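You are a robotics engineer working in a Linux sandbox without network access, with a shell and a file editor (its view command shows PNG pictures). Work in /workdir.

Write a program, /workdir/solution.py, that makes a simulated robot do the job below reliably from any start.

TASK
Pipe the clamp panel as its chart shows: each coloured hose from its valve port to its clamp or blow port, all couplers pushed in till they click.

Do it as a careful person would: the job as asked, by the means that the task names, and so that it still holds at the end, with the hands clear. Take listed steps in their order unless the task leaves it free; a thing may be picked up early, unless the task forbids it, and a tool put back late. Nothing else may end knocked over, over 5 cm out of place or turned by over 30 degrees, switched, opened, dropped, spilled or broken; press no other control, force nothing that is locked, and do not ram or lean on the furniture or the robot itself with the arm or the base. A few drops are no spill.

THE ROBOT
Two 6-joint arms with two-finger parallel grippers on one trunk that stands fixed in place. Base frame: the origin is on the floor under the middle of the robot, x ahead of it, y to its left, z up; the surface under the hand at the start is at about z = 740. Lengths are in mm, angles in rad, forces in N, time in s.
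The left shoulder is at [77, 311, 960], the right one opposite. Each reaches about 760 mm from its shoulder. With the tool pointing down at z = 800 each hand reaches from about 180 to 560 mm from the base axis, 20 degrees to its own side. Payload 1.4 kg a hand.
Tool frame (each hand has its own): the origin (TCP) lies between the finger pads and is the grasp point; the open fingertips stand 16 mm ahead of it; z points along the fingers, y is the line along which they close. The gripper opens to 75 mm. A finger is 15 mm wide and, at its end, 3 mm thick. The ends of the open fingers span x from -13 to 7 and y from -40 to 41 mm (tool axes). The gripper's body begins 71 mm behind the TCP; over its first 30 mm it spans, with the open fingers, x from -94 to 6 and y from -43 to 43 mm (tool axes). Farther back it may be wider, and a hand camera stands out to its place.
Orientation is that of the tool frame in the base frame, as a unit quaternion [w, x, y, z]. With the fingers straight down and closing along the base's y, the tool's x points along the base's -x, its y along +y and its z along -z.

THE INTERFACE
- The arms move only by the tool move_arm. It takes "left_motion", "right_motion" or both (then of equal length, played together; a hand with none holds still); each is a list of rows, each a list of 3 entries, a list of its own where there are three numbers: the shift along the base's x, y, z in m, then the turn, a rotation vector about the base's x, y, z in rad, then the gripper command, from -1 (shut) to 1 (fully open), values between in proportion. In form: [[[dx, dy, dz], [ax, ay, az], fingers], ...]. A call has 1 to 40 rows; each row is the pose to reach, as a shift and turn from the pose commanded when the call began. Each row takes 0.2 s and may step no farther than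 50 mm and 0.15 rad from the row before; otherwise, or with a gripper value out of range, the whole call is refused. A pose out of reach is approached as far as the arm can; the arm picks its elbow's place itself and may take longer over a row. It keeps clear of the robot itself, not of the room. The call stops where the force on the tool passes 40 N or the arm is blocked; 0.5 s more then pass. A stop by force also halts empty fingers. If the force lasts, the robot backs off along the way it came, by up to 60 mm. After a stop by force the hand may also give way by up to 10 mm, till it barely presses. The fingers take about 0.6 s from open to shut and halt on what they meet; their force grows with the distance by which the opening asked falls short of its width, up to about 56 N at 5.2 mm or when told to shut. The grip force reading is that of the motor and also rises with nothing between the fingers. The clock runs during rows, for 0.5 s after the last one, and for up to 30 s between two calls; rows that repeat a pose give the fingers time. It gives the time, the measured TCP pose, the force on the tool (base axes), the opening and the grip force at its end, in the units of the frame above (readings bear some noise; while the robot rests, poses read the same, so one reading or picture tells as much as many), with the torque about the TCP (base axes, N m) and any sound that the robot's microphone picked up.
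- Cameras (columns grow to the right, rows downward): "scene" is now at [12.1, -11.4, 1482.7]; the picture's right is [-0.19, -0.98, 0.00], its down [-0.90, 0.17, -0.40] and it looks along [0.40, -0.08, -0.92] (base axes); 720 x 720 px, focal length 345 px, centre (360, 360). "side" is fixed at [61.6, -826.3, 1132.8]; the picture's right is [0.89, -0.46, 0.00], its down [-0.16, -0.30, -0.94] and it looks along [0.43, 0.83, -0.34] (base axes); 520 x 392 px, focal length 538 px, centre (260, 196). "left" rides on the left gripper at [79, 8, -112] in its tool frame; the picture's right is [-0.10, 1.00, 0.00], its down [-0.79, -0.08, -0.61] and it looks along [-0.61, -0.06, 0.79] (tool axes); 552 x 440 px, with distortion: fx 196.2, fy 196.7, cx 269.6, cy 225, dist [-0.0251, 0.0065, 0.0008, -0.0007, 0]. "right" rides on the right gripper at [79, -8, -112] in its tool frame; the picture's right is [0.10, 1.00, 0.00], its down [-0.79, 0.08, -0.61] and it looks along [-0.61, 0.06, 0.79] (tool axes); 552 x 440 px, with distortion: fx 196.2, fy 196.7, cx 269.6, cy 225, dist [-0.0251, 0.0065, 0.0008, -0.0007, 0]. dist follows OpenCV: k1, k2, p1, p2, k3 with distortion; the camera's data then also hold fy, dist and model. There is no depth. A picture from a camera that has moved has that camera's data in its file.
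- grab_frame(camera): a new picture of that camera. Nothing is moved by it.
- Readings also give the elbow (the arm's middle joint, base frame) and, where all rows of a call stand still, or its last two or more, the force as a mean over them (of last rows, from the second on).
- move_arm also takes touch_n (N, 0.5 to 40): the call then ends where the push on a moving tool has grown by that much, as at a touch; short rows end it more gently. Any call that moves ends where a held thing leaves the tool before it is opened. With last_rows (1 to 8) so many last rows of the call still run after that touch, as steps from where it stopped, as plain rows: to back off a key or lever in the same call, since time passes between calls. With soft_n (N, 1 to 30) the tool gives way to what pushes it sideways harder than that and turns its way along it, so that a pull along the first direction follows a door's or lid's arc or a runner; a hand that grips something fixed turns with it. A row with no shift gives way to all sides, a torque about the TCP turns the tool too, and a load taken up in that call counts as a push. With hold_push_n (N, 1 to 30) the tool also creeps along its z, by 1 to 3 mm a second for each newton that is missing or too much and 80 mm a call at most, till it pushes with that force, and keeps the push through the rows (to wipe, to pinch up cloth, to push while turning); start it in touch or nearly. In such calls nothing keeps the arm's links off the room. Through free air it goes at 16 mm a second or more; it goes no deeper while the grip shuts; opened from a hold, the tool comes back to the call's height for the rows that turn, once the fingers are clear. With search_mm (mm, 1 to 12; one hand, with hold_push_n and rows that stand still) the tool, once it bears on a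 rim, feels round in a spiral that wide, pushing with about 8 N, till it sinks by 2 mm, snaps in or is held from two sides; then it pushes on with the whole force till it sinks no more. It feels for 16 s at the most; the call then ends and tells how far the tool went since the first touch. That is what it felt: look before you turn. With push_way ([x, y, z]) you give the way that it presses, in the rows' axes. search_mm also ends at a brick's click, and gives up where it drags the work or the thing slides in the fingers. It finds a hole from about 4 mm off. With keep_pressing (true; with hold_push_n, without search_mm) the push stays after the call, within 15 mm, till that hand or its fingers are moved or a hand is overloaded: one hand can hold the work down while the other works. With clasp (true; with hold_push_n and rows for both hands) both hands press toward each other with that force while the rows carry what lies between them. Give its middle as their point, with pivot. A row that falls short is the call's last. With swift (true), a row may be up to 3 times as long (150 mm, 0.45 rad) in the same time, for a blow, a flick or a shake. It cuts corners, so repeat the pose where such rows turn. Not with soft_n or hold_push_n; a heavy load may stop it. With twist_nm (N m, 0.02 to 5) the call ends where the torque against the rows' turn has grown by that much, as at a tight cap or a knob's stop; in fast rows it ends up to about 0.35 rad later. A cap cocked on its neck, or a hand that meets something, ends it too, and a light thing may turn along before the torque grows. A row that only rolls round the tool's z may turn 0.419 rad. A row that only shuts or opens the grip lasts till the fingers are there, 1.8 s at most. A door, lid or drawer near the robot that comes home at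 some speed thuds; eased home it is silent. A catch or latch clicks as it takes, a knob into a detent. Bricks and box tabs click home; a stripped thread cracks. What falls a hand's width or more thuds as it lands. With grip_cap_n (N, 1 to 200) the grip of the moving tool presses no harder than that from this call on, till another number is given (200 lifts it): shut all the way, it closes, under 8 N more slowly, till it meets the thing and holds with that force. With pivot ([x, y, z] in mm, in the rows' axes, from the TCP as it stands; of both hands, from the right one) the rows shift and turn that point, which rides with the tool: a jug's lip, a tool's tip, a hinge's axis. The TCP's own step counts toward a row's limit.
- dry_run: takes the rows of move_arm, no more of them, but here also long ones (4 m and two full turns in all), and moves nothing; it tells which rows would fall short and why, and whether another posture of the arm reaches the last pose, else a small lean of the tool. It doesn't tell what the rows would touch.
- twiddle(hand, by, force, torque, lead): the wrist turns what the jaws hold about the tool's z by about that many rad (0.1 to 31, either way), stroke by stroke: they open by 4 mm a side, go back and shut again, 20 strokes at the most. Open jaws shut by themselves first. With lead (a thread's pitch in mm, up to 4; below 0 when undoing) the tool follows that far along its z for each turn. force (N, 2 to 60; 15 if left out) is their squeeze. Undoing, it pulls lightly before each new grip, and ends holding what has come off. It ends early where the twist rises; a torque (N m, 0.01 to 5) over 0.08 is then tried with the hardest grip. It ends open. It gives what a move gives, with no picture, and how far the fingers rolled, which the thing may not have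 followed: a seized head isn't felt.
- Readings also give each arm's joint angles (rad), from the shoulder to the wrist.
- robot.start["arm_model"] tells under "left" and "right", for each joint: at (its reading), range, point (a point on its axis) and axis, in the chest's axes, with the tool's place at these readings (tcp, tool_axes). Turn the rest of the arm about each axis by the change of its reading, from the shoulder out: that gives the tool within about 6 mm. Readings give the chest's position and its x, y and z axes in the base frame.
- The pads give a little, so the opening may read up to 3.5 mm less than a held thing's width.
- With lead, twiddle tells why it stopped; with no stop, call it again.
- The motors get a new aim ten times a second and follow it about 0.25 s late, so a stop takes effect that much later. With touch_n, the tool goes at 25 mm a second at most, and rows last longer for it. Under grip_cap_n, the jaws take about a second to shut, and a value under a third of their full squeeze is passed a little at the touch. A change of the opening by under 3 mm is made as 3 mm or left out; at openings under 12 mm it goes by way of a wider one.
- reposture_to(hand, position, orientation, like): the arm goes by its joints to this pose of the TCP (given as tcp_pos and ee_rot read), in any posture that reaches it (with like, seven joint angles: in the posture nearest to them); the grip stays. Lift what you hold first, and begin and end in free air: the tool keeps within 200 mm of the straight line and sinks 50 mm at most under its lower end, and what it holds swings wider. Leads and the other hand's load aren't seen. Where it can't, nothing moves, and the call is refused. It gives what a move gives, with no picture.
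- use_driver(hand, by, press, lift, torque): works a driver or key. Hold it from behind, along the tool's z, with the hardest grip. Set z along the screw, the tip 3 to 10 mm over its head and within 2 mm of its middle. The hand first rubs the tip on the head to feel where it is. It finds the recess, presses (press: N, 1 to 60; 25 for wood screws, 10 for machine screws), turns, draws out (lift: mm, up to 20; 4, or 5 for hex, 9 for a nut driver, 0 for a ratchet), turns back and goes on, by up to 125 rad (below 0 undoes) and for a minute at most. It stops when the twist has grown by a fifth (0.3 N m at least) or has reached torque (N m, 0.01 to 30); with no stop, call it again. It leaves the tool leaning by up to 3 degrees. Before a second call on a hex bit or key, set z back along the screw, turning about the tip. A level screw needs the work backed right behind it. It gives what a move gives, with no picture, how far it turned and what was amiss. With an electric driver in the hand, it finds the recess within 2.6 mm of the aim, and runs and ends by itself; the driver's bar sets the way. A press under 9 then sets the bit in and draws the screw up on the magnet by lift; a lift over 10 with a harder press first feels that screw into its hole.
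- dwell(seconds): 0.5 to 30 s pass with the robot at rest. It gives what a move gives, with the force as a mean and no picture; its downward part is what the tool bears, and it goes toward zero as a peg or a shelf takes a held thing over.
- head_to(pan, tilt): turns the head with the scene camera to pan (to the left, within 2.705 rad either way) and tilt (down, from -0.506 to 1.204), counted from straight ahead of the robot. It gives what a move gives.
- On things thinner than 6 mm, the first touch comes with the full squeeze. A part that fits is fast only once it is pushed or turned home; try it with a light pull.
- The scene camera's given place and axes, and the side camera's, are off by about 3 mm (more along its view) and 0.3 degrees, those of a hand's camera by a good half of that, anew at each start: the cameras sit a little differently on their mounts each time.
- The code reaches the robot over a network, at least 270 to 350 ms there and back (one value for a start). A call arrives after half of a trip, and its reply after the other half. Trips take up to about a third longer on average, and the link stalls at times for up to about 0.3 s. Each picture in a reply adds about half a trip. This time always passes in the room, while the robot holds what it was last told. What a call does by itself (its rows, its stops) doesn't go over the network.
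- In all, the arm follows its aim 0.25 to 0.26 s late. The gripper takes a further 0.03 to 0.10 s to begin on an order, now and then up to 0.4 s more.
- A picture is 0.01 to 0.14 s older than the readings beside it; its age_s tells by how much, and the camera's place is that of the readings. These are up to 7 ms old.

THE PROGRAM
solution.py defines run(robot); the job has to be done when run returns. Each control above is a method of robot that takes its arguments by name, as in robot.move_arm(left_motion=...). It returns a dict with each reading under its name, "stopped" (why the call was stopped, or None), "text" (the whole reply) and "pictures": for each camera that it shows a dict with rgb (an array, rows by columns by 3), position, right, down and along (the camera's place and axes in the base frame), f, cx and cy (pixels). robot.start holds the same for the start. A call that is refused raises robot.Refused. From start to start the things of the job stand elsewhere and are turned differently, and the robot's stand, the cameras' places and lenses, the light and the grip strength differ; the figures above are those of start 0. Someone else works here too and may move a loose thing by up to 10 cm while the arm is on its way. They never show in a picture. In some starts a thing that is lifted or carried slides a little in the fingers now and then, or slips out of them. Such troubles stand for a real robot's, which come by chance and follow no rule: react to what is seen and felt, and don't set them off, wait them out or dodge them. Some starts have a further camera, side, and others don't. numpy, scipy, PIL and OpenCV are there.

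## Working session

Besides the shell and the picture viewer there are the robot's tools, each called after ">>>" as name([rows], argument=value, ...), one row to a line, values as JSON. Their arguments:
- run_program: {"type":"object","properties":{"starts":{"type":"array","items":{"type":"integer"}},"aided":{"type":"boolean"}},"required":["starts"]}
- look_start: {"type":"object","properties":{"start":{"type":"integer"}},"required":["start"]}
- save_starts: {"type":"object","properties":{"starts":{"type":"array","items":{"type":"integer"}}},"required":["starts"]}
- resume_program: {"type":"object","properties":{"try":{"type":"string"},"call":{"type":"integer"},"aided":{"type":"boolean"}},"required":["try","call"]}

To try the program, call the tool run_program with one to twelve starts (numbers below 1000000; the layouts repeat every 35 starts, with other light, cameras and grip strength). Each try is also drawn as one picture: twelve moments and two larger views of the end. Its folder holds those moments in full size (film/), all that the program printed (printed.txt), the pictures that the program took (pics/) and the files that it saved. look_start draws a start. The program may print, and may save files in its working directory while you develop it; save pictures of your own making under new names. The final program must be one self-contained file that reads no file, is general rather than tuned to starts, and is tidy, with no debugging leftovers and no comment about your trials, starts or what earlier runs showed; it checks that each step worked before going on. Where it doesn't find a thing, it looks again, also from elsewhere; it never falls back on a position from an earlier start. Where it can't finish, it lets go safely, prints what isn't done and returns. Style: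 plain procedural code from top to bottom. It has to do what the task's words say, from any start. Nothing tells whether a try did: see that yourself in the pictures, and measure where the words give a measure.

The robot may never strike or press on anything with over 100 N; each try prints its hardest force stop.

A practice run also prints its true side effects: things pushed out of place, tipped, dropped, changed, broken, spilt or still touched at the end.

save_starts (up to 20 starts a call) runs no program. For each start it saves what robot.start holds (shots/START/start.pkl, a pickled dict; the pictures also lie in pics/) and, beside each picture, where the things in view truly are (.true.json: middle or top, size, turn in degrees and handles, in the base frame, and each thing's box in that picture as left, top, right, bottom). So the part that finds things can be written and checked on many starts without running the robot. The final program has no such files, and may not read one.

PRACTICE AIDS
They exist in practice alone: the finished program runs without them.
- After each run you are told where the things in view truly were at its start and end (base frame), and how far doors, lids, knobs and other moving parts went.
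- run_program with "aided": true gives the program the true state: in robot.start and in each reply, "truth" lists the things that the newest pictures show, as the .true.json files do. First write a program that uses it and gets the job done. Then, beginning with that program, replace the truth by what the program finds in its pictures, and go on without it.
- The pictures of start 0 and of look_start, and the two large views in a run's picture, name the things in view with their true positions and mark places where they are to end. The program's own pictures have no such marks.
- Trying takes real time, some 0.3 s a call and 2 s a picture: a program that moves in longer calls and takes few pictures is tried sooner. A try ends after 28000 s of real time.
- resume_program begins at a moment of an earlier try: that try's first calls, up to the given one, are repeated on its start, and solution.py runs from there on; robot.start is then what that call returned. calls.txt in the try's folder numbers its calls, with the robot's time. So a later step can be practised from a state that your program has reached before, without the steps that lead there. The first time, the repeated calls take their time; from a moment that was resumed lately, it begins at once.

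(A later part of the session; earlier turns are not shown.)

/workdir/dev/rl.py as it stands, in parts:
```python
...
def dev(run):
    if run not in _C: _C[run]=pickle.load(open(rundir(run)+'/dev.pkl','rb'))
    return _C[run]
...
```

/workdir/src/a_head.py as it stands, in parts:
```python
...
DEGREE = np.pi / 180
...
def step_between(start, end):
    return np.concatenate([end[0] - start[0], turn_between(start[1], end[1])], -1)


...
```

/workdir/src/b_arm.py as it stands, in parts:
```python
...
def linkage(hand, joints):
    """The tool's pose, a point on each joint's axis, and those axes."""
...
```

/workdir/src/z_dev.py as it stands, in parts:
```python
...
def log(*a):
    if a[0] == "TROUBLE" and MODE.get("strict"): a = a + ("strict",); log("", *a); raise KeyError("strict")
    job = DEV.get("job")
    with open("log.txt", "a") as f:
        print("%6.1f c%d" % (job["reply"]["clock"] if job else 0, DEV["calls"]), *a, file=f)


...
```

```bash
cd /workdir; grep -h "blocked\|out of reach" runs/06[1-5]*/log.txt | grep -v TROUBLE | cut -c1-330; python3 - <<'E'
import glob,re,numpy as np
for d in sorted(glob.glob('runs/06[135]*')):
    o=[]
    for l in open(d+'/log.txt'):
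        if 'az0' in l: o.append('|')
        if ' station ' in l:
            t=np.array([float(x) for x in re.findall(r'-?\d+\.?\d*',l.split('station')[1])])
            o.append('%.0f'%(np.linalg.norm(t[1:4])+np.linalg.norm(t[4:7]))+('(c%d)'%t[0] if t[0]<8 else ''))
    print(d[9:],*o)
E
dev/lh 65.20 1040 1075 125 | grep -v "found\|let_go"; dev/lh 65.23 322 520 | grep "station\|az0"
```

```text
 293.0 c126    text ['left hand out of reach, approached as far as the arm can: row 6 (row 6: the arm would meet the other arm; short by 40.0 mm and 0.0 rad)']
 376.5 c162    ! snap stopped in row 19 (right hand): the arm was blocked; the commanded pose is now the measured one
 388.3 c166    text ["right hand out of reach, approached as far as the arm can: row 1 (row 1: the arm can't take that pose from this posture; short by 0.0 mm and 0.07 rad)"]
start0 | 4 3 0 4 3 | 3 3 8 18 14 | 3 1 6 9 8 | 4 3 7 12 8
start2 | 3 2 2 2 2 | 2 2 5 11 8 | 3 2 8 15 12 | 1 4 9 17 15
start3 | 3 2 3 1 2 | 3 2 4 11 8 | 3 4 5 11 8 | 4 3 6 11 8
start4 | 4 2 2 1 2 | 5 2 5 11 8 | 5 4 7 12 8 | 4 4 4 8 6
start5 | 3 2 3 3 4 | 3 2 3 11 8 | 3 3 5 12 7 | 2 4 5 11 7
start7 | 3 2 2 3 3 | 3 2 4 10 8 | 3 3 5 9 6 | 4 3 4 10 5
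start11 | 3 1 2 3 2 | 3 1 5 10 7 | 1 2 7 14 11 | 2 2 5 11 9
start15 | 4 4 4 2 4 | 4 2 5 10 8 | 3 4 5 14 9 | 3 3 7 17 13
start16 | 3 1 2 2 2 | 3 2 4 9 5 | 1 4 7 11 8 | 3 2 5 10 9
start17 | 3 3 1 1 2 | 3 3 5 16 12 | 4 2 4 10 8 | 5 3 7 10 8
start18 | 3 3 3 2 1 | 2 3 5 10 8 | 2 2 5 15 9 | 3 4 4 10 7
start46 | 3 1 1 0 2 | 4 2 4 7 6 | 4 2 5 12 8 | 6 3 5 10 6
start20 | 4 2 3 2 2 | 3 4 1 3 2 | 3 4 3 2 3 | 14 15 14 15 15 | 25 | 26 | 25
start21 | 4 2 4 3 5 | 4 2 2 2 3 | 4 3 2 3 3 | 3 3 7 13 8 | 2 3 5 12 9 | 3 4 4 11 9
start23 | 4 6 2 3 3 | 23 | 21 22 21 20 21 | 22 24 | 24 | 23 | 24
c1041 case free [253] [36] moved [-1.6 0 2 ][1 -1] ERR [1 0.7 2.5][0 3]
c1043 case free [253 254] [31 37] moved [1 1.1 1.3][1 -1] ERR [0 -0.4 1.2][-1 4]
c1047 grip 14.4 55.6 [0.3 -1.6 32.8] [23.4 0 21.6] [0.1 1 -0.1]
c1047 az0 72.99137466802549
c1048 station [58] [-6 10 -8] [-8 -4 -7]
c1050 TROUBLE the black hose is taut between the hands
c1053 STEP black 0 [100 27 201] [-2 1 10] [5 114 322] [-0 -1 10]
c1053 inhand at step left [6 113 318] tilt me 4 true 3 turn None centre [-2.3 -1.6 4.1] gap 14.4 F [1.5 -2.0 2.0]
c1053 hold_up left black
c1059 hanging black [124 28 -95] [64 94 58] [56 -4 19] [0 101 0]
c1059 case hang [255 256 257] 0 moved [114.9 25.7 36.2][-11 -8] ERR [-0.1 2.3 4.1][-1 -4]
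c1059 hand_over left black
c1059 take right black
c1061 case free [258] [36] moved [-1.5 1.9 0.8][2 -3] ERR [1 0.9 3.3][-3 -2]
c1063 case free [258 259] [32 32] moved [1.5 1.2 2.2][-2 -2] ERR [-0.4 -0.3 1.1][-1 1]
c1067 grip 14.8 56.1 [-0.4 -2 32.4] [23.4 0 21.6] [-0.1 1 -0.1]
c1067 az0 61.199218925142844
c1068 station [58] [-6 9 -10] [-8 -4 -7]
c1070 TROUBLE the black hose is taut between the hands
c1073 lay_down left black
c339 az0 -47.72923793859671
c340 station [58] [0 1 -0] [-7 -5 -18]
c341 station [58] [-0 1 -2] [-8 -3 -18]
c342 station [58] [-0 1 -1] [-6 -2 -19]
c343 station [58] [-1 1 -1] [-5 -1 -18]
c344 station [58] [-1 1 -1] [-7 -2 -18]
c360 az0 65.41784644917526
c361 station [58] [-1 1 -1] [-7 -3 -19]
c362 station [58] [-1 2 -0] [-7 -4 -20]
c442 az0 -29.395823698391332
c443 station [58] [-0 2 0] [-7 -4 -20]
c489 az0 -55.08617342737652
c490 station [58] [0 1 -0] [-8 -4 -20]
c509 az0 -57.47573248872371
c510 station [58] [-0 1 2] [-7 -4 -20]
```

```bash
cd /workdir/dev; python3 - <<'E'
from ds import *
for r,hand in (('65.23','right'),('65.20','left'),('65.20','right'),('63.16','left')):
    T=[t for t in dev(r)['track'] if t[0]==hand]; print(r,hand,len(T))
    S=np.array([step_between(linkage(hand,t[2])[0],linkage(hand,t[3])[0]) for t in T]); S[:,3:]/=DEGREE
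    if r=='65.23':
        for i in range(26,62): print('  ',i,S[i].round().astype(int),end='')
        print()
    for i in range(0,len(S),25): print(i,np.median(S[i:i+25],0).round().astype(int),end=' ')
    print()
E
grep "   ! " ../runs/065_start20/log.txt | grep -v snap | cut -c8-150 | sed 's/the force on the tool passed its limit//; s/(the readings.*//'
```

```text
65.23 right 187
   26 [ 1  1 -3  0  0  0]   27 [0 0 0 0 0 0]   28 [ 1  0 -1  0  0  0]   29 [ 1 -1  0  0 -1  0]   30 [ 1  0 -3 -1  0  0]   31 [-2 -2 -2  0  0  0]   32 [-1 -1 -1  0  0  0]   33 [-1 -2 -1 -1  0  0]   34 [ 0 -1 -1 -1  0  0]   35 [-1 -1 -2  0  0  0]   36 [-1 -1 -3  0  0  0]   37 [-1 -1 -1  0  0  0]   38 [ 0 -1 -2 -1  0  0]   39 [ 0 -1 -2  0  0  0]   40 [0 0 3 1 0 0]   41 [15 17 39  7 -7  1]   42 [ 31  35  68  13 -13   1]   43 [ 43  47  83  16 -16   2]   44 [-3 -1 -6 -2  1  1]   45 [ -7  -2 -17   0   0   0]   46 [ -8  -2 -18   0   0   0]   47 [ -6  -2 -19   0   0   0]   48 [ -8  -3 -18   0   0   0]   49 [ -9  -3 -18   0   0   0]   50 [ -7  -4 -16   0   0   0]   51 [ -6  -2 -17   0   0   0]   52 [ -7  -3 -19   0   0   0]   53 [ -7  -4 -19   0   0   0]   54 [ -5  -6 -11  -2   1   0]   55 [ -8  -2 -20   0   1   0]   56 [ -8  -4 -20  -1   1   0]   57 [ -7  -4 -19  -1   0   0]   58 [-12  -1 -13   1   1   0]   59 [-18  -2 -18   1   3   0]   60 [-19  -2 -18   0   4   0]   61 [-20  -5 -19  -1   4   0]
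0 [0 0 0 0 0 0] 25 [ 0 -1 -2  0  0  0] 50 [-11  -8 -21  -2   2   0] 75 [ -8  -4 -20   0   0   0] 100 [ -7  -3 -20   0   0   0] 125 [ -7  -3 -19   0   0   0] 150 [ -7  -3 -19   0   0   0] 175 [ -8  -3 -20   0   0   0] 
65.20 left 554
0 [0 0 0 0 0 0] 25 [-1  0  0  0  0  0] 50 [-1  0 -1  0  0  0] 75 [-4  7 -9  2  1  0] 100 [-3  9 -9  3  1  1] 125 [ -5  10 -10   3   1   1] 150 [ -5  10 -10   3   1   1] 175 [-5  9 -9  3  1  0] 200 [-4  7 -8  2  1  0] 225 [ -5   9 -10   3   1   0] 250 [-5 10 -9  3  1  0] 275 [-1  0 -4  0  0  0] 300 [-4 10 -9  3  1  0] 325 [-4 10 -9  3  1  1] 350 [-4  7 -9  2  1  0] 375 [ -4   8 -10   3   0   0] 400 [ -4   8 -10   3   0   0] 425 [-5  7 -9  2  0  1] 450 [-4  7 -9  2  0  0] 475 [-5  7 -8  0  2  0] 500 [-6  8 -8  1  2  0] 525 [-6  8 -8  2  2  0] 550 [-5  8 -8  0  3  0] 
65.20 right 261
0 [0 0 0 0 0 0] 25 [0 0 0 0 0 0] 50 [0 0 0 0 0 0] 75 [0 0 0 0 0 0] 100 [ 0  1 -1  0  0  0] 125 [ 0  1 -1 -1  0  0] 150 [ 0  0 -1 -1  0  0] 175 [ 0  1 -1 -1  0  0] 200 [-2 -2 -4 -1  1  0] 225 [-6 -5 -7  0  2  0] 250 [-6 -6 -7  1  1 -1] 
63.16 left 225
0 [0 0 0 0 0 0] 25 [0 0 1 0 0 0] 50 [0 0 1 0 0 0] 75 [0 0 1 0 0 0] 100 [0 0 1 0 0 0] 125 [0 0 0 0 0 0] 150 [-1  0  1  0  0  0] 175 [-1 -2  4 -1  1  0] 200 [0 1 1 0 0 0] 
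c268    ! None stopped in row 5 (left hand):  at 41 N 
c269    ! None stopped in row 11 (left hand):  at 45 N 
c284    ! None stopped in row 5 (left hand):  at 44 N 
c310    ! None stopped in row 5 (left hand):  at 44 N 
c315    ! None stopped in row 3 (left hand):  at 43 N 
c317    ! None stopped in row 5 (left hand):  at 45 N 
c353    ! None stopped in row 6 (left hand):  at 54 N 
c359    ! None stopped in row 5 (left hand):  at 47 N 
c361    ! None stopped in row 4 (left hand):  at 53 N 
c370    ! None stopped in row 5 (left hand):  at 46 N 
c372    ! None stopped in row 3 (left hand):  at 44 N 
c381    ! None stopped in row 6 (left hand):  at 45 N 
c636    ! None stopped in row 7 (left hand):  at 41 N 
c1000    ! None stopped in row 7 (right hand):  at 42 N 
c1010    ! None stopped in row 5 (right hand):  at 44 N 
c1104    ! thud, thud None
c1142    ! thud, thud None
```

```bash
cd /workdir; python3 - <<'E'
import glob,re,numpy as np
for d in sorted(glob.glob('runs/06[135]*')):
    o=[];new=False
    for l in open(d+'/log.txt'):
        if ' STEP ' in l: w=l.split(); nm=w[3][:3]+w[4]; new=True; last=None
        if 'snap' in l and new and last: o.append(nm+last); new=False
        if ' push (' in l and 'array' in l and new:
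            f=float(l.split('push (')[1].split(',')[0]); r=float(l.split('reached ')[1].split()[0])
            t=[float(x) for x in re.findall(r'-?\d+\.?\d*',l.split('true')[1])]
            if f in(8,14): last=':%d/%.0f/%+.0f'%(f,t[6],r+t[2])
    print(d[9:],*o)
E
```

```text
start0 blu0:14/14/+4 yel0:8/8/-0 yel1:14/12/+1 blu1:14/14/-1 gre0:8/9/-0 gre1:8/10/-1 bla0:8/8/+0 bla1:14/14/-3 red0:8/11/+0 red1:8/8/-2
start2 blu0:8/9/+1 yel0:14/14/-0 yel1:14/13/+0 blu1:14/13/-1 gre0:8/9/+0 gre1:14/14/-1 bla0:8/10/-1 bla1:14/13/-2 red0:8/8/+1 red1:14/15/-2
start3 blu0:14/14/+5 yel0:8/10/-1 yel1:14/14/-0 blu1:14/18/-1 gre0:8/11/-0 gre1:14/18/-2 bla0:8/10/+1 bla1:8/7/-2 red0:8/8/+1 red1:14/13/-2
start4 blu0:14/15/+3 yel0:14/14/-0 yel1:14/11/+2 blu1:8/8/-0 gre0:14/14/-0 gre1:14/11/-2 bla0:14/14/-1 bla1:14/16/-3 red0:8/7/+0 red1:14/12/-1
start5 blu0:14/15/+4 yel0:8/9/+0 yel1:14/14/+0 blu1:14/13/-1 gre0:8/8/-0 gre1:14/14/-2 bla0:8/10/-1 bla1:14/13/-2 red0:8/8/-0 red1:14/14/-2
start7 blu0:14/14/+4 yel0:8/8/+0 yel1:14/12/+0 blu1:14/15/-1 gre0:8/10/+0 gre1:14/13/-1 bla0:8/8/+0 bla1:14/14/-2 red0:8/8/-0 red1:14/19/-1
start11 blu0:8/10/+0 yel0:8/8/+0 yel1:14/13/+2 blu1:8/10/-0 gre0:8/9/-1 gre1:14/15/-2 bla0:8/12/-0 bla1:14/10/-2 red0:14/14/+0 red1:14/12/-1
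start15 blu0:14/12/+3 yel0:14/14/-0 yel1:14/14/+0 blu1:14/14/+0 gre0:8/9/-0 gre1:14/12/-2 bla0:8/10/-0 bla1:8/9/-2 red0:14/19/+1 red1:14/13/-2
start16 blu0:8/11/+2 yel0:8/8/-0 yel1:14/12/-1 blu1:14/13/-2 gre0:8/10/-1 gre1:14/12/-1 bla0:14/13/-0 bla1:14/14/-2 red0:14/15/+0 red1:14/14/-3
start17 blu0:8/10/+1 yel0:8/8/-0 yel1:14/13/-1 blu1:14/14/-1 gre0:8/8/-0 gre1:14/13/-1 bla0:8/9/+1 bla1:14/14/-1 red0:8/10/-0 red1:8/10/-1
start18 blu0:8/7/+1 yel0:14/14/-1 yel1:14/13/+1 blu1:14/13/-0 gre0:14/15/-0 gre1:14/12/-3 bla0:8/10/+0 bla1:8/9/-2 red0:8/8/+1 red1:14/16/-2
start46 blu0:14/14/+2 yel0:8/10/+0 yel1:14/13/+1 blu1:14/12/-0 gre0:8/8/-1 gre1:8/9/-1 bla0:8/9/-1 bla1:14/22/-2 red0:8/8/+0 red1:14/11/-1
start20 blu0:14/23/+6 yel0:8/10/+0 yel1:14/22/+4 blu1:8/9/-0 gre0:14/20/+1 gre1:14/26/+3
start21 blu0:14/23/+5 yel0:8/10/+0 yel1:14/18/+1 blu1:14/16/-2 gre0:14/16/-0 gre1:8/7/-1 bla0:14/13/-0 red0:14/18/+0 bla1:14/21/-2 red1:14/16/-0
start23 blu0:14/24/+8
```

```bash
cd /workdir && ls && wc -l src/* && cat src/a_head.py src/b_arm.py
```

```text
dev
pics
runs
shots
solution.py
src
start0
view
  135 src/a_head.py
  201 src/b_arm.py
  198 src/c_cam.py
  126 src/d_move.py
  135 src/e_look.py
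  391 src/f_see.py
  549 src/g_job.py
  192 src/z_dev.py
 1927 total
"""Pipe the clamp panel: five hoses, each from its valve port to its clamp or blow port.

The hoses are fitted from the middle outward, so that every port can be reached from its free side.
The panel's lettering and ports serve as landmarks by which the arms and cameras are calibrated.
Lengths are in mm. A pose is a pair (position, rotation matrix) in the base frame. A coupler's pose
has its origin at the tip of the nipple and its z toward the hose.
"""
from contextlib import suppress

import cv2
import numpy as np
from scipy.optimize import least_squares, linear_sum_assignment
from scipy.spatial.distance import cdist
from scipy.spatial.transform import Rotation

HANDS = ("left", "right")
SIDE = {"left": 1.0, "right": -1.0}
OTHER = {"left": "right", "right": "left"}
AHEAD, LEFT, UP = np.eye(3)
DEGREE = np.pi / 180
TABLE_Z = 740.0
RANDOM = np.random.default_rng(0)

# The panel in its own frame: origin on the table under its middle, x to the valve block, y to the left.
PLATE_Z = 8.0
VALVE_PORTS = np.array([(70.0, y, 48.0) for y in (90, 45, 0, -45, -90)])
CLAMP_PORTS = np.array([(-70.0, y, 48.0) for y in (112, 58, 0, -58, -112)])
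LAMPS = np.array([(103.4, y, 37.6) for y in VALVE_PORTS[:, 1]])
PLATE = ((-125, -150, 0), (125, 150, PLATE_Z))
BLOW_BLOCK = ((-83, -12, 8), (-57, 12, 40))
BLOCKS = ([((53, -115, 8), (87, 115, 40))]
          + [((87, y - 12, 8), (112, y + 12, 37)) for y in VALVE_PORTS[:, 1]]
          + [((-85, y - 10, 8), (-55, y + 10, 40)) for y in (112, 58, -58, -112)]
          + [((-82, y - 17, 8), (-58, y + 17, 36)) for y in (85, -85)]
          + [((-81, y - 4, 12), (-59, y + 4, 35)) for y in (145, -145)])
# White lettering on the plate: text, left and right y, top and bottom x, stroke width.
LETTERING = [("1", 96.7, 83.3, 39.8, 20.0, 3.8), ("2", 52.3, 38.6, 39.9, 20.1, 3.6),
             ("3", 7.2, -6.6, 39.2, 19.4, 3.6), ("4", -37.6, -52.9, 39.3, 19.5, 3.6),
             ("5", -82.6, -96.5, 39.7, 19.9, 3.6),
             ("A", 120.1, 104.4, -27.1, -44.1, 3.3), ("B", 65.6, 50.7, -27.2, -44.2, 3.3),
             ("A", -49.9, -65.5, -27.0, -44.0, 3.3), ("B", -104.3, -119.2, -27.2, -44.2, 3.3),
             ("LEFT", 131.1, 97.5, -102.4, -112.0, 2.0), ("CLAMP", 92.8, 44.6, -102.4, -112.0, 2.0),
             ("BLOW", 21.3, -21.0, -106.0, -115.9, 2.0),
             ("RIGHT", -44.7, -83.1, -102.6, -111.7, 2.0), ("CLAMP", -87.4, -131.6, -102.6, -111.7, 2.0)]
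# The chart leans back behind the panel; its own y runs to the left and its z up the sheet.
CHART = (np.array([226.0, 0.0, 12.0]), Rotation.from_euler("y", 30, degrees=True).as_matrix())
# Where its lines leave the five valve ports, and where they arrive at the five clamp and blow ports.
CHART_LINE_ENDS = np.array([[(0, y, 198) for y in (116, 58, 0, -58, -116)], [(0, y, 98) for y in (161, 83, 0, -83, -161)]])


# ---------------------------------------------------------------- geometry

def unit(v):
    v = np.asarray(v, float)
    return v / np.maximum(np.linalg.norm(v, axis=-1, keepdims=True), 1e-9)


def length(v):
    return np.linalg.norm(v, axis=-1)


def dot(a, b):
    return (a * b).sum(-1)


def times(amounts, vector):
    return np.asarray(amounts, float)[..., None] * vector


def bearing(v):
    return np.arctan2(v[..., 1], v[..., 0])


def level(angle):
    """The level unit vector with this bearing."""
    return times(np.cos(angle), AHEAD) + times(np.sin(angle), LEFT)


def turn(vector):
    return Rotation.from_rotvec(vector).as_matrix()


def turn_between(start, end):
    return Rotation.from_matrix(end @ start.swapaxes(-1, -2)).as_rotvec()


def to_base(pose, points):
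    return np.einsum("...ij,...j->...i", pose[1], np.asarray(points, float)) + pose[0]


def to_local(pose, points):
    return (np.asarray(points, float) - pose[0]) @ pose[1]


def compose(a, b):
    return to_base(a, b[0]), a[1] @ b[1]


def inverse(pose):
    back = pose[1].swapaxes(-1, -2)
    return to_base((0.0, back), -pose[0]), back


def shifted(pose, shift):
    return pose[0] + shift, pose[1]


def nudged(pose, step):
    """The pose shifted by step[:3] and turned about its own origin by step[3:]."""
    return pose[0] + step[..., :3], turn(step[..., 3:]) @ pose[1]


def step_between(start, end):
    return np.concatenate([end[0] - start[0], turn_between(start[1], end[1])], -1)


def coupler_pose(tip, axis):
    """The pose of a coupler with this tip and this direction toward its hose."""
    axis = unit(axis)
    across = unit(np.cross(UP + 1e-3 * AHEAD, axis))
    return np.asarray(tip, float), np.stack([np.cross(across, axis), across, axis], -1)


def combinations(*ranges):
    return [column.ravel() for column in np.meshgrid(*ranges, indexing="ij")]


def box_corners(box):
    return np.stack(combinations(*np.array(box, float).T), -1)


def ring(centre, radius, corners):
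    return centre + radius * level(np.arange(corners) * 2 * np.pi / corners)


# ---------------------------------------------------------------- the arms and their calibration

UPPER_ARM, FOREARM, ELBOW_CRANK, WRIST_LINK = 264.0, 252.3, 0.240, 73.9
WRIST_IN_TOOL = np.array([-44.0, 0.0, -166.5])
WEIGHT_IN_TOOL = np.array([-35.0, 0.0, -115.0])
JOINT_RANGE = np.array([(-2.0, -1.536, 0.0, -1.536, -1.536, -2.059), (2.0, 2.059, 3.054, 1.536, 1.536, 2.059)])
JOINT_STIFFNESS = np.array([240.0, 220.0, 240.0, 10.5, 10.5, 10.5])
# The trim says how the true robot differs from its readings. It holds the shift and turn of the base,
# then five rows of six for each arm: joint offsets, sag per mm of lever, backlash under the hand's
# weight, play left by the last long move, and the shift and turn of the camera on its mount.
OFFSET, SAG, BACKLASH, PLAY, MOUNT = range(5)
ARM_TRIM = np.array([[0.0, -0.018, 0.012, 0.0, 0.0, 0.0],
                     [0.0, 4.5e-5, 1e-5, 4e-5, 4e-5, 4e-5],
                     [0.0, 0.0, 0.0, 0.002, 0.004, 0.003],
                     [0.0] * 6,
                     [0.0] * 6])
ARM_DOUBT = np.array([[0.02, 0.02, 0.02, 0.04, 0.03, 0.05],
                      [1e-7, 2e-5, 2e-5, 6e-5, 6e-5, 6e-5],
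                      [1e-5, 1e-5, 1e-5, 0.002, 0.002, 0.002],
                      [0.0015, 0.0005, 0.0005, 0.002, 0.002, 0.002],
                      [1.5, 1.5, 2.0, 0.003, 0.003, 0.003]])
FIRST_TRIM = np.r_[np.zeros(4), ARM_TRIM.ravel(), ARM_TRIM.ravel()]
FIRST_DOUBT = np.r_[5.0, 5.0, 1.5, 0.006, ARM_DOUBT.ravel(), ARM_DOUBT.ravel()]
TRIM_ROWS = {hand: 4 + 30 * k + np.arange(30).reshape(5, 6) for k, hand in enumerate(HANDS)}


def shoulder(hand):
    return np.array([60.0, 300.0 * SIDE[hand], 960.0])


def tool_axes(heading, lean):
    """The tool's axes with the fingers leaning out from straight down toward a heading."""
    return turn(times(heading, UP)) @ turn(times(np.pi - lean, LEFT))


def linkage(hand, joints):
    """The tool's pose, a point on each joint's axis, and those axes."""
    swing, lift, elbow, pitch, yaw, roll = np.moveaxis(joints, -1, 0)
    out, across = level(swing), level(swing + np.pi / 2)
    slope = lift + elbow + pitch
    upper, lower, link, hinge = (times(np.sin(angle), out) + times(np.cos(angle), UP)
                                 for angle in (lift, lift + elbow - ELBOW_CRANK, slope, slope - np.pi / 2))
    z = times(np.cos(yaw), link) + times(np.sin(yaw), across)
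    x = -times(np.cos(roll), hinge) - times(np.sin(roll), np.cross(z, hinge))
    axes = np.stack([x, np.cross(z, x), z], -1)
    spans = [0 * out, 20 * out, UPPER_ARM * upper, FOREARM * lower, WRIST_LINK * link, 0 * out]
    points = shoulder(hand) + np.cumsum(np.stack(spans, -2), -2)
    return (points[..., 5, :] - axes @ WRIST_IN_TOOL, axes), points, np.stack([0 * out + UP, across, across, across, hinge, z], -2)


def solve_joints(hand, pose):
    """The joint angles for a pose of the tool; beyond reach the elbow is straight."""
    wrist = to_base(pose, WRIST_IN_TOOL) - shoulder(hand)
    x, z = pose[1][..., 0], pose[1][..., 2]
    swing = bearing(wrist)
    out = level(swing)
    slope = np.arctan2(dot(z, out), z[..., 2]) % (2 * np.pi)
    far, high = dot(wrist, out) - 20 - WRIST_LINK * np.sin(slope), wrist[..., 2] - WRIST_LINK * np.cos(slope)
    bend = np.arccos(np.clip((far ** 2 + high ** 2 - UPPER_ARM ** 2 - FOREARM ** 2) / (2 * UPPER_ARM * FOREARM), -1, 1))
    lift = np.arctan2(far, high) - np.arctan2(FOREARM * np.sin(bend), UPPER_ARM + FOREARM * np.cos(bend))
    unrolled = times(np.cos(slope), out) - times(np.sin(slope), UP)
    return np.stack([swing, lift, bend + ELBOW_CRANK, slope - lift - bend - ELBOW_CRANK,
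                     np.arcsin(np.clip(dot(z, level(swing + np.pi / 2)), -1, 1)),
                     np.arctan2(dot(np.cross(unrolled, x), z), dot(unrolled, x))], -1)


def leeway(joints):
    """How far the joints are from their stops and from awkward postures, in rad."""
    stops = np.minimum(joints - JOINT_RANGE[0], JOINT_RANGE[1] - joints).min(-1)
    return np.minimum.reduce([stops, joints[..., 2] - 0.55, 2.8 - joints[..., 2], 1.35 - abs(joints[..., 4])])


def levers(hand, joints, point):
    """The lever about each joint of a downward force at a point of the tool."""
    pose, points, axes = linkage(hand, joints)
    return -np.cross(axes, to_base(pose, point)[..., None, :] - points)[..., 2]


def joint_errors(trim, hand, joints):
    rows, lever = trim[TRIM_ROWS[hand]], levers(hand, joints, WEIGHT_IN_TOOL)
    return rows[OFFSET] + rows[PLAY] + rows[SAG] * lever + rows[BACKLASH] * np.tanh(lever / 10)


def true_base(trim):
    return trim[:3], turn(trim[3] * UP)


def tool_at(trim, hand, joints):
    """Where the tool truly is when the joints read these angles."""
    return compose(true_base(trim), linkage(hand, joints + joint_errors(trim, hand, joints))[0])


def joints_to(job, hand, pose):
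    """What the joints have to read for the tool to be truly at this pose."""
    true = solve_joints(hand, compose(inverse(true_base(job["trim"])), pose))
    return true - joint_errors(job["trim"], hand, true - joint_errors(job["trim"], hand, true))


def read_pose(reply, hand):
    return np.array(reply[hand + "_tcp_pos"], float), Rotation.from_quat(np.roll(reply[hand + "_ee_rot"], -1)).as_matrix()


def joints_now(job, hand):
    return solve_joints(hand, read_pose(job["reply"], hand))


def tool_now(job, hand):
    return tool_at(job["trim"], hand, joints_now(job, hand))


# ---------------------------------------------------------------- keeping clear of things

ROBOT_BOXES = [((-90, -450, 798), (167, 450, 857)), ((-70, -50, 850), (40, 50, 1600))]
PANEL_BOXES = ([((-2000, -2000, -500), (2000, 2000, 0)), PLATE, BLOW_BLOCK] + BLOCKS
               + [(port - (10, 10, 9), port + (10, 10, 0)) for port in np.r_[VALVE_PORTS, CLAMP_PORTS]])
# The chart's foot, and the neighbouring work with its own chart.
BENCH_BOXES = [((218, -205, 0), (400, 205, 14)), ((-90, -470, 0), (50, -425, 22)),
               ((-200, -900, 0), (200, -490, 130)), ((200, -900, 0), (500, -500, 330))]
CHART_BOXES = [((-2, -218, 0), (15, 218, 313))]
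# A finger's outline as x, z and thickness in the tool's frame.
FINGER = np.array([(7, 16, 3), (-10, 16, 3), (7, 0, 5.5), (-22, 0, 5.5), (7, -20, 10), (-40, -20, 10),
                   (7, -42, 18), (-57, -42, 18), (7, -70, 26), (-94, -62, 26)], float)
PALM = ((-94, -43, -200), (6, 43, -71))


def gripper_balls(hand, gap):
    """Balls (x, y, z, radius) that fill the gripper, in the tool's frame."""
    balls = []
    for z in (14.5, 8, 0, -9, -19, -31, -45, -60):
        radius = np.interp(-z, -FINGER[::2, 1], FINGER[::2, 2]) / 2
        back = np.interp(-z, -FINGER[1::2, 1], FINGER[1::2, 0])
        balls += [(x, side * (gap / 2 + radius), z, radius)
                  for side in (-1, 1) for x in np.linspace(7 - radius, back + 1.3 * radius, 3)]
    balls += [(-89, side * (gap / 2 + 8), -65, 5) for side in (-1, 1)]
    balls += [(x, y, -80, 11) for x in (-85, -58, -30, -3) for y in (-34, 0, 34)]
    balls += [(-82, 0, -105, 18)] + [(-44, 0, z, 31) for z in (-110, -140, -170, -195)]
    balls += [(x, 0, -127, 8) for x in (5, 25, 45, 65)] + [(92, 9 * SIDE[hand], -124, 19)]
    return np.array(balls, float)


def arm_balls(job, hand, joints, gap):
    """Centres and radii of balls that fill an arm, for a list of postures."""
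    base = true_base(job["trim"])
    pose, points, axes = linkage(hand, joints + joint_errors(job["trim"], hand, joints))
    balls = gripper_balls(hand, gap)
    limbs = [(points[:, 4] + reach * axes[:, 4], 33) for reach in (35, 68)]
    limbs += [(points[:, 3] + reach * axes[:, 3], 36) for reach in (-15, 15)] + [(points[:, 3] + 45 * axes[:, 4], 30)]
    limbs += [(points[:, k] + part * (points[:, k + 1] - points[:, k]), 45) for k in (1, 2) for part in (0, 0.2, 0.4, 0.6, 0.8)]
    centres = np.concatenate([balls[:, :3] @ pose[1].swapaxes(1, 2) + pose[0][:, None], np.stack([c for c, _ in limbs], 1)], 1)
    return centres @ base[1].T + base[0], np.r_[balls[:, 3], [radius for _, radius in limbs]]


def box_distance(points, boxes):
    """Distance of points from the nearest box, below zero inside one."""
    coordinates = np.ascontiguousarray(np.moveaxis(points, -1, 0), np.float32)
    nearest = np.full(points.shape[:-1], np.inf, np.float32)
    for low, high in np.array(boxes, np.float32):
        beyond = [np.maximum(a - c, c - b) for a, b, c in zip(low, high, coordinates)]
        outside = np.sqrt(sum(np.maximum(b, 0) ** 2 for b in beyond))
        nearest = np.minimum(nearest, outside + np.minimum(np.maximum.reduce(beyond), 0))
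    return nearest


def bench_distance(job, points):
    local = to_local(job["panel"], points)
    return np.minimum(box_distance(local, PANEL_BOXES + BENCH_BOXES), box_distance(to_local(CHART, local), CHART_BOXES))


def hose_line(first, second):
    """Points along a hose that bends freely between two couplers."""
    ends = [to_base(end, 44 * UP) for end in (first, second)]
    t = np.linspace(0, 1, 24)[:, None]
    lines = [(1 - t) ** 2 * (1 + 2 * t) * ends[0] + t ** 2 * (3 - 2 * t) * ends[1]
             + pull * t * (1 - t) * ((1 - t) * first[1][:, 2] + t * second[1][:, 2]) for pull in range(150, 600, 10)]
    return min(lines, key=lambda line: abs(length(np.diff(line, axis=0)).sum() - 232))


def hose_balls(job, spared=None):
    """Balls along the couplers that are known to be somewhere, and along the hoses that stand up."""
    balls = [np.zeros((1, 4))]
    for colour, ends in job["ends"].items():
        if colour != spared:
            balls += [np.c_[to_base(end, times((8, 21, 34), UP)), (5, 8, 9)] for end in ends]
            if len(ends) == 2 and ends[0][1][2, 2] > 0.9:
                balls.append(np.c_[hose_line(*ends), np.full(24, 3.0)])
    return np.concatenate(balls)


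def clearance(job, hand, joints, gap, spared=None, other_arm=True):
    """The least distance from anything for each of a list of postures; one hose may be left out."""
    centres, radii = arm_balls(job, hand, np.atleast_2d(joints), gap)
    things = hose_balls(job, spared)
    if other_arm:
        other = OTHER[hand]
        places, sizes = arm_balls(job, other, joints_now(job, other)[None], job["reply"][other + "_finger_gap"])
        things = np.r_[things, np.c_[places[0], sizes + 8]]
    room = np.minimum(bench_distance(job, centres), box_distance(to_local(true_base(job["trim"]), centres), ROBOT_BOXES))
    room = np.minimum(room, [(cdist(posture, things[:, :3]) - things[:, 3]).min(1) for posture in centres])
    return (room - radii).min(1)
```

```bash
cd /workdir && cat src/d_move.py src/e_look.py
```

```text
# ---------------------------------------------------------------- moving

def row_counts(hand, track):
    """How many full-speed rows each stretch of a joint track takes."""
    places, axes = linkage(hand, track)[0]
    steps = step_between((places[:-1], axes[:-1]), (places[1:], axes[1:]))
    return np.maximum.reduce([length(steps[:, :3]) / 42, length(steps[:, 3:]) / 0.13, abs(np.diff(track, axis=0)).max(1) / 0.16]) + 1e-6


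def subdivide(corners, pieces):
    return np.concatenate([corners[:1]] + [np.linspace(a, b, pieces + 1)[1:] for a, b in zip(corners, corners[1:])])


def send(job, tracks):
    """Play one row for each posture of equally long joint tracks."""
    count = len(next(iter(tracks.values())))
    for first in range(0, count, 40):
        motions = {}
        for hand, track in tracks.items():
            places, axes = linkage(hand, np.clip(track[first:first + 40], JOINT_RANGE[0] + 0.02, JOINT_RANGE[1] - 0.02))[0]
            motions[hand + "_motion"] = [[(step[:3] / 1000).tolist(), step[3:].tolist(), job["gap"][hand] / 37.5 - 1]
                                         for step in unwrapped(step_between(job["aim"][hand], (places, axes)))]
            job["aim"][hand] = (places[-1], axes[-1])
        job["reply"] = job["robot"].move_arm(**motions)
        if job["reply"]["stopped"] or "out of reach" in job["reply"]["text"]:
            job["aim"].update({hand: read_pose(job["reply"], hand) for hand in tracks})
            raise RuntimeError(job["reply"]["stopped"] or "a pose was out of reach")


def unwrapped(steps):
    """Steps whose rotation vectors run on smoothly past half a turn."""
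    for before, step in zip(steps, steps[1:]):
        if length(step[3:] - before[3:]) > np.pi:
            step[3:] -= 2 * np.pi * unit(step[3:])
    return steps


def drive(job, routes, pace=1.0):
    """Move one or both arms smoothly through lists of postures."""
    tracks = {hand: subdivide(np.array([solve_joints(hand, job["aim"][hand]), *route]), max(2, 40 // len(route)))
              for hand, route in routes.items()}
    marks = {hand: np.r_[0, np.cumsum(row_counts(hand, track))] for hand, track in tracks.items()}
    count = int(max(mark[-1] for mark in marks.values()) / pace) + 3
    speeds = np.minimum(3, np.minimum(np.arange(1, count + 1), np.arange(count, 0, -1)))
    parts = np.r_[np.cumsum(speeds) / speeds.sum(), 1.0]
    send(job, {hand: np.stack([np.interp(parts * marks[hand][-1], marks[hand], angles) for angles in track.T], -1)
               for hand, track in tracks.items()})


def straight(job, hand, start, end):
    """Postures along the straight way between two poses of the tool."""
    return joints_to(job, hand, nudged(start, times(np.linspace(0.125, 1, 8), step_between(start, end))))


def glide(job, hand, pose, pace=0.3):
    """Move the tool straight to a pose, keeping the lead that its aim has over it."""
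    lead = np.clip(solve_joints(hand, job["aim"][hand]) - joints_now(job, hand), -0.03, 0.03)
    drive(job, {hand: straight(job, hand, tool_now(job, hand), pose) + lead}, pace)


def settle(job, hand, pose, tolerance):
    """Glide to a pose and take up what the joints' friction leaves."""
    for _ in range(4):
        glide(job, hand, pose)
        if length(tool_now(job, hand)[0] - pose[0]) < tolerance:
            break


def set_gap(job, hand, gap):
    job["gap"][hand] = gap
    send(job, {hand: [solve_joints(hand, job["aim"][hand])] * 3})


def find_route(job, hand, goal):
    """Postures by which an arm gets to a goal with room all the way."""
    start, gap = joints_now(job, hand), max(job["gap"][hand], 15)
    nodes = [start, goal]
    for joints in (start, goal, (start + goal) / 2):
        place, axes = tool_at(job["trim"], hand, joints)
        shifts = np.r_[times((50, 110, 180), UP), RANDOM.uniform((-60, -40, 0), (90, 140, 200), (6, 3)) * (1, SIDE[hand], 1)]
        nodes += [node for node in joints_to(job, hand, (place + shifts, axes)) if leeway(node) > 0.03]
    room = clearance(job, hand, np.array(nodes), gap)
    stops = [k for k in range(2, len(nodes)) if room[k] > 20]
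    cost = cdist(*[np.array(nodes) * (2, 2, 1.5, 1, 1, 0.7)] * 2) + 0.1
    routes = [(0, 1)] + [(0, a, 1) for a in stops] + [(0, a, b, 1) for a in stops for b in stops if a != b]
    spare = {}

    def slack(a, b):
        if (a, b) not in spare:
            track = np.linspace(nodes[a], nodes[b], 6 + int(12 * cost[a, b]))
            places = linkage(hand, track)[0][0]
            needed = np.minimum.reduce([min(room[k], 22) - 2 + 0.1 * length(places - places[end]) for k, end in ((a, 0), (b, -1))])
            spare[a, b] = (clearance(job, hand, track, gap) - np.minimum(needed, 20)).min()
        return spare[a, b]

    routes.sort(key=lambda route: cost[route[:-1], route[1:]].sum())
    for allowance in (0, -12):
        for route in routes:
            if all(slack(a, b) >= allowance for a, b in zip(route, route[1:])):
                return [nodes[k] for k in route[1:]]
    raise RuntimeError(f"the {hand} arm has no clear way")


def loosen(job, hand):
    """After a long move the play in the joints is unknown again."""
    play = TRIM_ROWS[hand][PLAY]
    job["trim"][play] = job["doubt"][play] = job["doubt"][:, play] = 0.0
    job["doubt"][play, play] = ARM_DOUBT[PLAY] ** 2


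def travel(job, hand, pose, pace=1.0):
    """Take the tool to a pose by a way that is clear of everything."""
    goal = joints_to(job, hand, pose)
    if abs(goal - joints_now(job, hand)).max() > 0.03:
        drive(job, {hand: find_route(job, hand, goal)}, pace)
        loosen(job, hand)


def parked(hand):
    return np.array([290.0, 410.0 * SIDE[hand], 1010.0]), tool_axes(0.0, 0.2)


def park(job, hand):
    travel(job, hand, parked(hand))


# ---------------------------------------------------------------- looking

def screens(job):
    """What may stand in a camera's way: each tool's pose and gap, and balls that fill the rest of the arms."""
    tools, balls = [], []
    for hand in HANDS:
        gap = job["reply"][hand + "_finger_gap"]
        centres, radii = arm_balls(job, hand, joints_now(job, hand)[None], gap)
        tools.append((tool_now(job, hand), gap))
        balls.append(np.c_[centres[0], radii][to_local(tools[-1][0], centres[0])[:, 2] < -70])
    return tools, np.concatenate(balls)


def hidden_pixels(view, target=None):
    """The pixels that the arms cover; with a target, only by their parts in front of it."""
    tools, balls = view["screens"]
    eye = view["pose"][0]
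    solids = []
    for tool, gap in tools:
        for side in (-1, 1):
            faces = [to_base(tool, np.c_[FINGER[:, 0], side * (gap / 2 + outer * FINGER[:, 2]), FINGER[:, 1]]) for outer in (0, 1)]
            if target is None:
                in_front = True
            elif length(target - tool[0]) < 35:
                in_front = side * to_local(tool, eye)[1] > gap / 2
            else:
                in_front = length(faces[0] - eye).min() < length(target - eye)
            if in_front:
                solids += [np.r_[faces[0][k:k + 4], faces[1][k:k + 4]] for k in range(0, len(FINGER) - 2, 2)]
    far = length(balls[:, :3] - eye)
    balls = balls[(far > 70) & (far < (np.inf if target is None else length(target - eye)))]
    sight = unit(balls[:, :3] - eye)
    across = unit(np.cross(sight, view["pose"][1][:, 0]))
    solids += list(balls[:, None, :3] + balls[:, 3, None, None] * (ring(0, 1, 10)[:, :2] @ np.stack([across, np.cross(sight, across)], 1)))
    mask = np.zeros(view["rgb"].shape[:2], np.uint8)
    for corners in solids:
        if to_local(view["pose"], corners)[:, 2].min() > 5:
            fill_hull(mask, project(view, corners), 1)
    return mask


def camera_at(job, trim, hand, joints):
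    return compose(tool_at(trim, hand, joints), nudged(job["mount"][hand], trim[TRIM_ROWS[hand][MOUNT]]))


def look(job, camera):
    """Take a picture. Where a hand's camera sees the panel, this also improves that arm's calibration."""
    view = make_view(job["robot"].grab_frame(camera=camera)["pictures"][camera])
    view["screens"] = screens(job)
    if camera not in HANDS:
        view["pose"] = job["head"] or view["pose"]
        return view
    joints = solve_joints(camera, compose(view["pose"], inverse(job["mount"][camera])))
    view["pose"] = expected = camera_at(job, job["trim"], camera, joints)
    view["hidden"] = hidden_pixels(view)
    slopes = np.zeros((6, len(FIRST_TRIM)))
    for k in np.r_[:4, TRIM_ROWS[camera].ravel()]:
        change = 0.01 * FIRST_DOUBT[k] * np.eye(len(FIRST_TRIM))[k]
        slopes[:, k] = step_between(expected, camera_at(job, job["trim"] + change, camera, joints)) / change[k]
    spread = slopes @ job["doubt"] @ slopes.T + np.diag([0.5] * 3 + [0.0015] * 3) ** 2
    told = register(view, job["panel"], spread)
    view["sure"] = told is not None
    if view["sure"]:
        gain = job["doubt"] @ slopes.T @ np.linalg.inv(spread)
        job["trim"] += gain @ step_between(expected, view["pose"])
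        job["doubt"] -= gain @ (spread - np.linalg.inv(np.linalg.inv(spread) + told)) @ gain.T
        job["doubt"] = (job["doubt"] + job["doubt"].T) / 2
        view["screens"] = screens(job)
    view.update(joints=joints, expected=expected)  # DEV
    return view


def in_sight(job, hand, tools, points):
    """Whether points lie in the part of a hand's picture that its own gripper leaves free."""
    eyes, axes = compose(tools, job["mount"][hand])
    x, y, z = np.moveaxis((points - eyes[:, None]) @ axes, -1, 0)
    return (abs(x) < 1.1 * z) & (y > -0.9 * z) & (y < np.clip(abs(x) - 0.62 * z, -0.3 * z, 0.3 * z))


def viewpoint(job, hand, coupler, across, facing, shunned=()):
    """A free pose from which a hand sees a coupler from near by, across a given direction, and the panel too.

    With facing above zero it prefers to look against that direction. It keeps away from shunned camera places.
    """
    count = 8000
    targets = to_base(coupler, times((2, 18, 34), UP))
    sight = unit(level(RANDOM.uniform(-np.pi, np.pi, count)) - times(np.tan(RANDOM.uniform(0.35, 1.4, count)), UP))
    far = RANDOM.uniform(130, 300, count)
    within = unit(np.c_[RANDOM.uniform(-1.0, 1.0, count), RANDOM.uniform(-0.8, 0.1, count), np.ones(count)])
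    axes = turn(times(RANDOM.uniform(-np.pi, np.pi, count), sight)) @ turn(np.pi * unit(sight + within))
    eyes = targets[1] - times(far, sight)
    tools = compose((eyes, axes), inverse(job["mount"][hand]))
    joints = joints_to(job, hand, tools)
    marks = in_sight(job, hand, tools, to_base(job["panel"], np.r_[VALVE_PORTS, CLAMP_PORTS] - 20 * UP)).sum(1)
    worth = (length(np.cross(sight, across)) * length(np.cross(sight, coupler[1][:, 2])) ** 2 * (2 + np.minimum(marks, 6))
             * (1 - facing * dot(sight, across)) / far / (6 + length(joints - joints_now(job, hand))))
    for eye in shunned:
        worth *= np.interp(length(sight - unit(targets[1] - eye)), (0.1, 0.6), (0.05, 1))
    usable = np.flatnonzero((leeway(joints) > 0.1) & in_sight(job, hand, tools, targets).all(1))
    other = OTHER[hand]
    places, sizes = arm_balls(job, other, joints_now(job, other)[None], job["reply"][other + "_finger_gap"])
    things = np.r_[hose_balls(job), np.c_[places[0], sizes]]
    things = things[cdist(things[:, :3], targets).min(1) > 18]
    for target, loss in zip(targets, (0.25, 0.5, 0.7)):
        back = unit(eyes[usable] - target)
        along = np.maximum(back @ (things[:, :3] - target).T, 0)
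        miss = np.sqrt(np.maximum(length(things[:, :3] - target) ** 2 - along ** 2, 0)) - things[:, 3] - 0.1 * along
        worth[usable] *= np.interp(miss.min(1), (2, 10), (loss, 1))
        worth[usable] *= np.where(bench_distance(job, target + times(np.arange(12, 100, 8)[:, None], back)).min(0) < 0, loss, 1)
    between = targets[0] + np.linspace(0.1, 0.9, 12)[:, None, None] * (eyes[usable] - targets[0])
    usable = usable[box_distance(between, ROBOT_BOXES).min(0) > 4]
    for batch in np.array_split(usable[np.argsort(-worth[usable])], len(usable) // 60 + 1):
        for k in batch[clearance(job, hand, joints[batch], job["gap"][hand]) > 32] if len(batch) else ():
            return tools[0][k], tools[1][k]
    raise RuntimeError(f"the {hand} hand finds no place to look from")


def pose_by_panel(job, hand, x, y, z, heading, lean):
    """A pose given for the left hand in the panel's frame and in degrees; for the right hand it is mirrored."""
    return compose(job["panel"], (np.array([x, y * SIDE[hand], z]), tool_axes(heading * SIDE[hand] * DEGREE, lean * DEGREE)))


def calibrate(job, hand):
    """Look at the panel from several postures."""
    sure = 0
    for place in [(20, 110, 190, -30, 5), (-20, 150, 110, 0, -25), (30, -40, 130, -10, 5), (50, 80, 130, -115, 15),
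                  (0, 40, 140, -70, 35), (0, 120, 220, -60, 0), (60, 0, 200, 0, 0)]:
        if sure < 5:
            travel(job, hand, pose_by_panel(job, hand, *place))
            sure += look(job, hand)["sure"]
    park(job, hand)
    if sure < 3:
        raise RuntimeError(f"the {hand} hand's camera doesn't find the panel")
```

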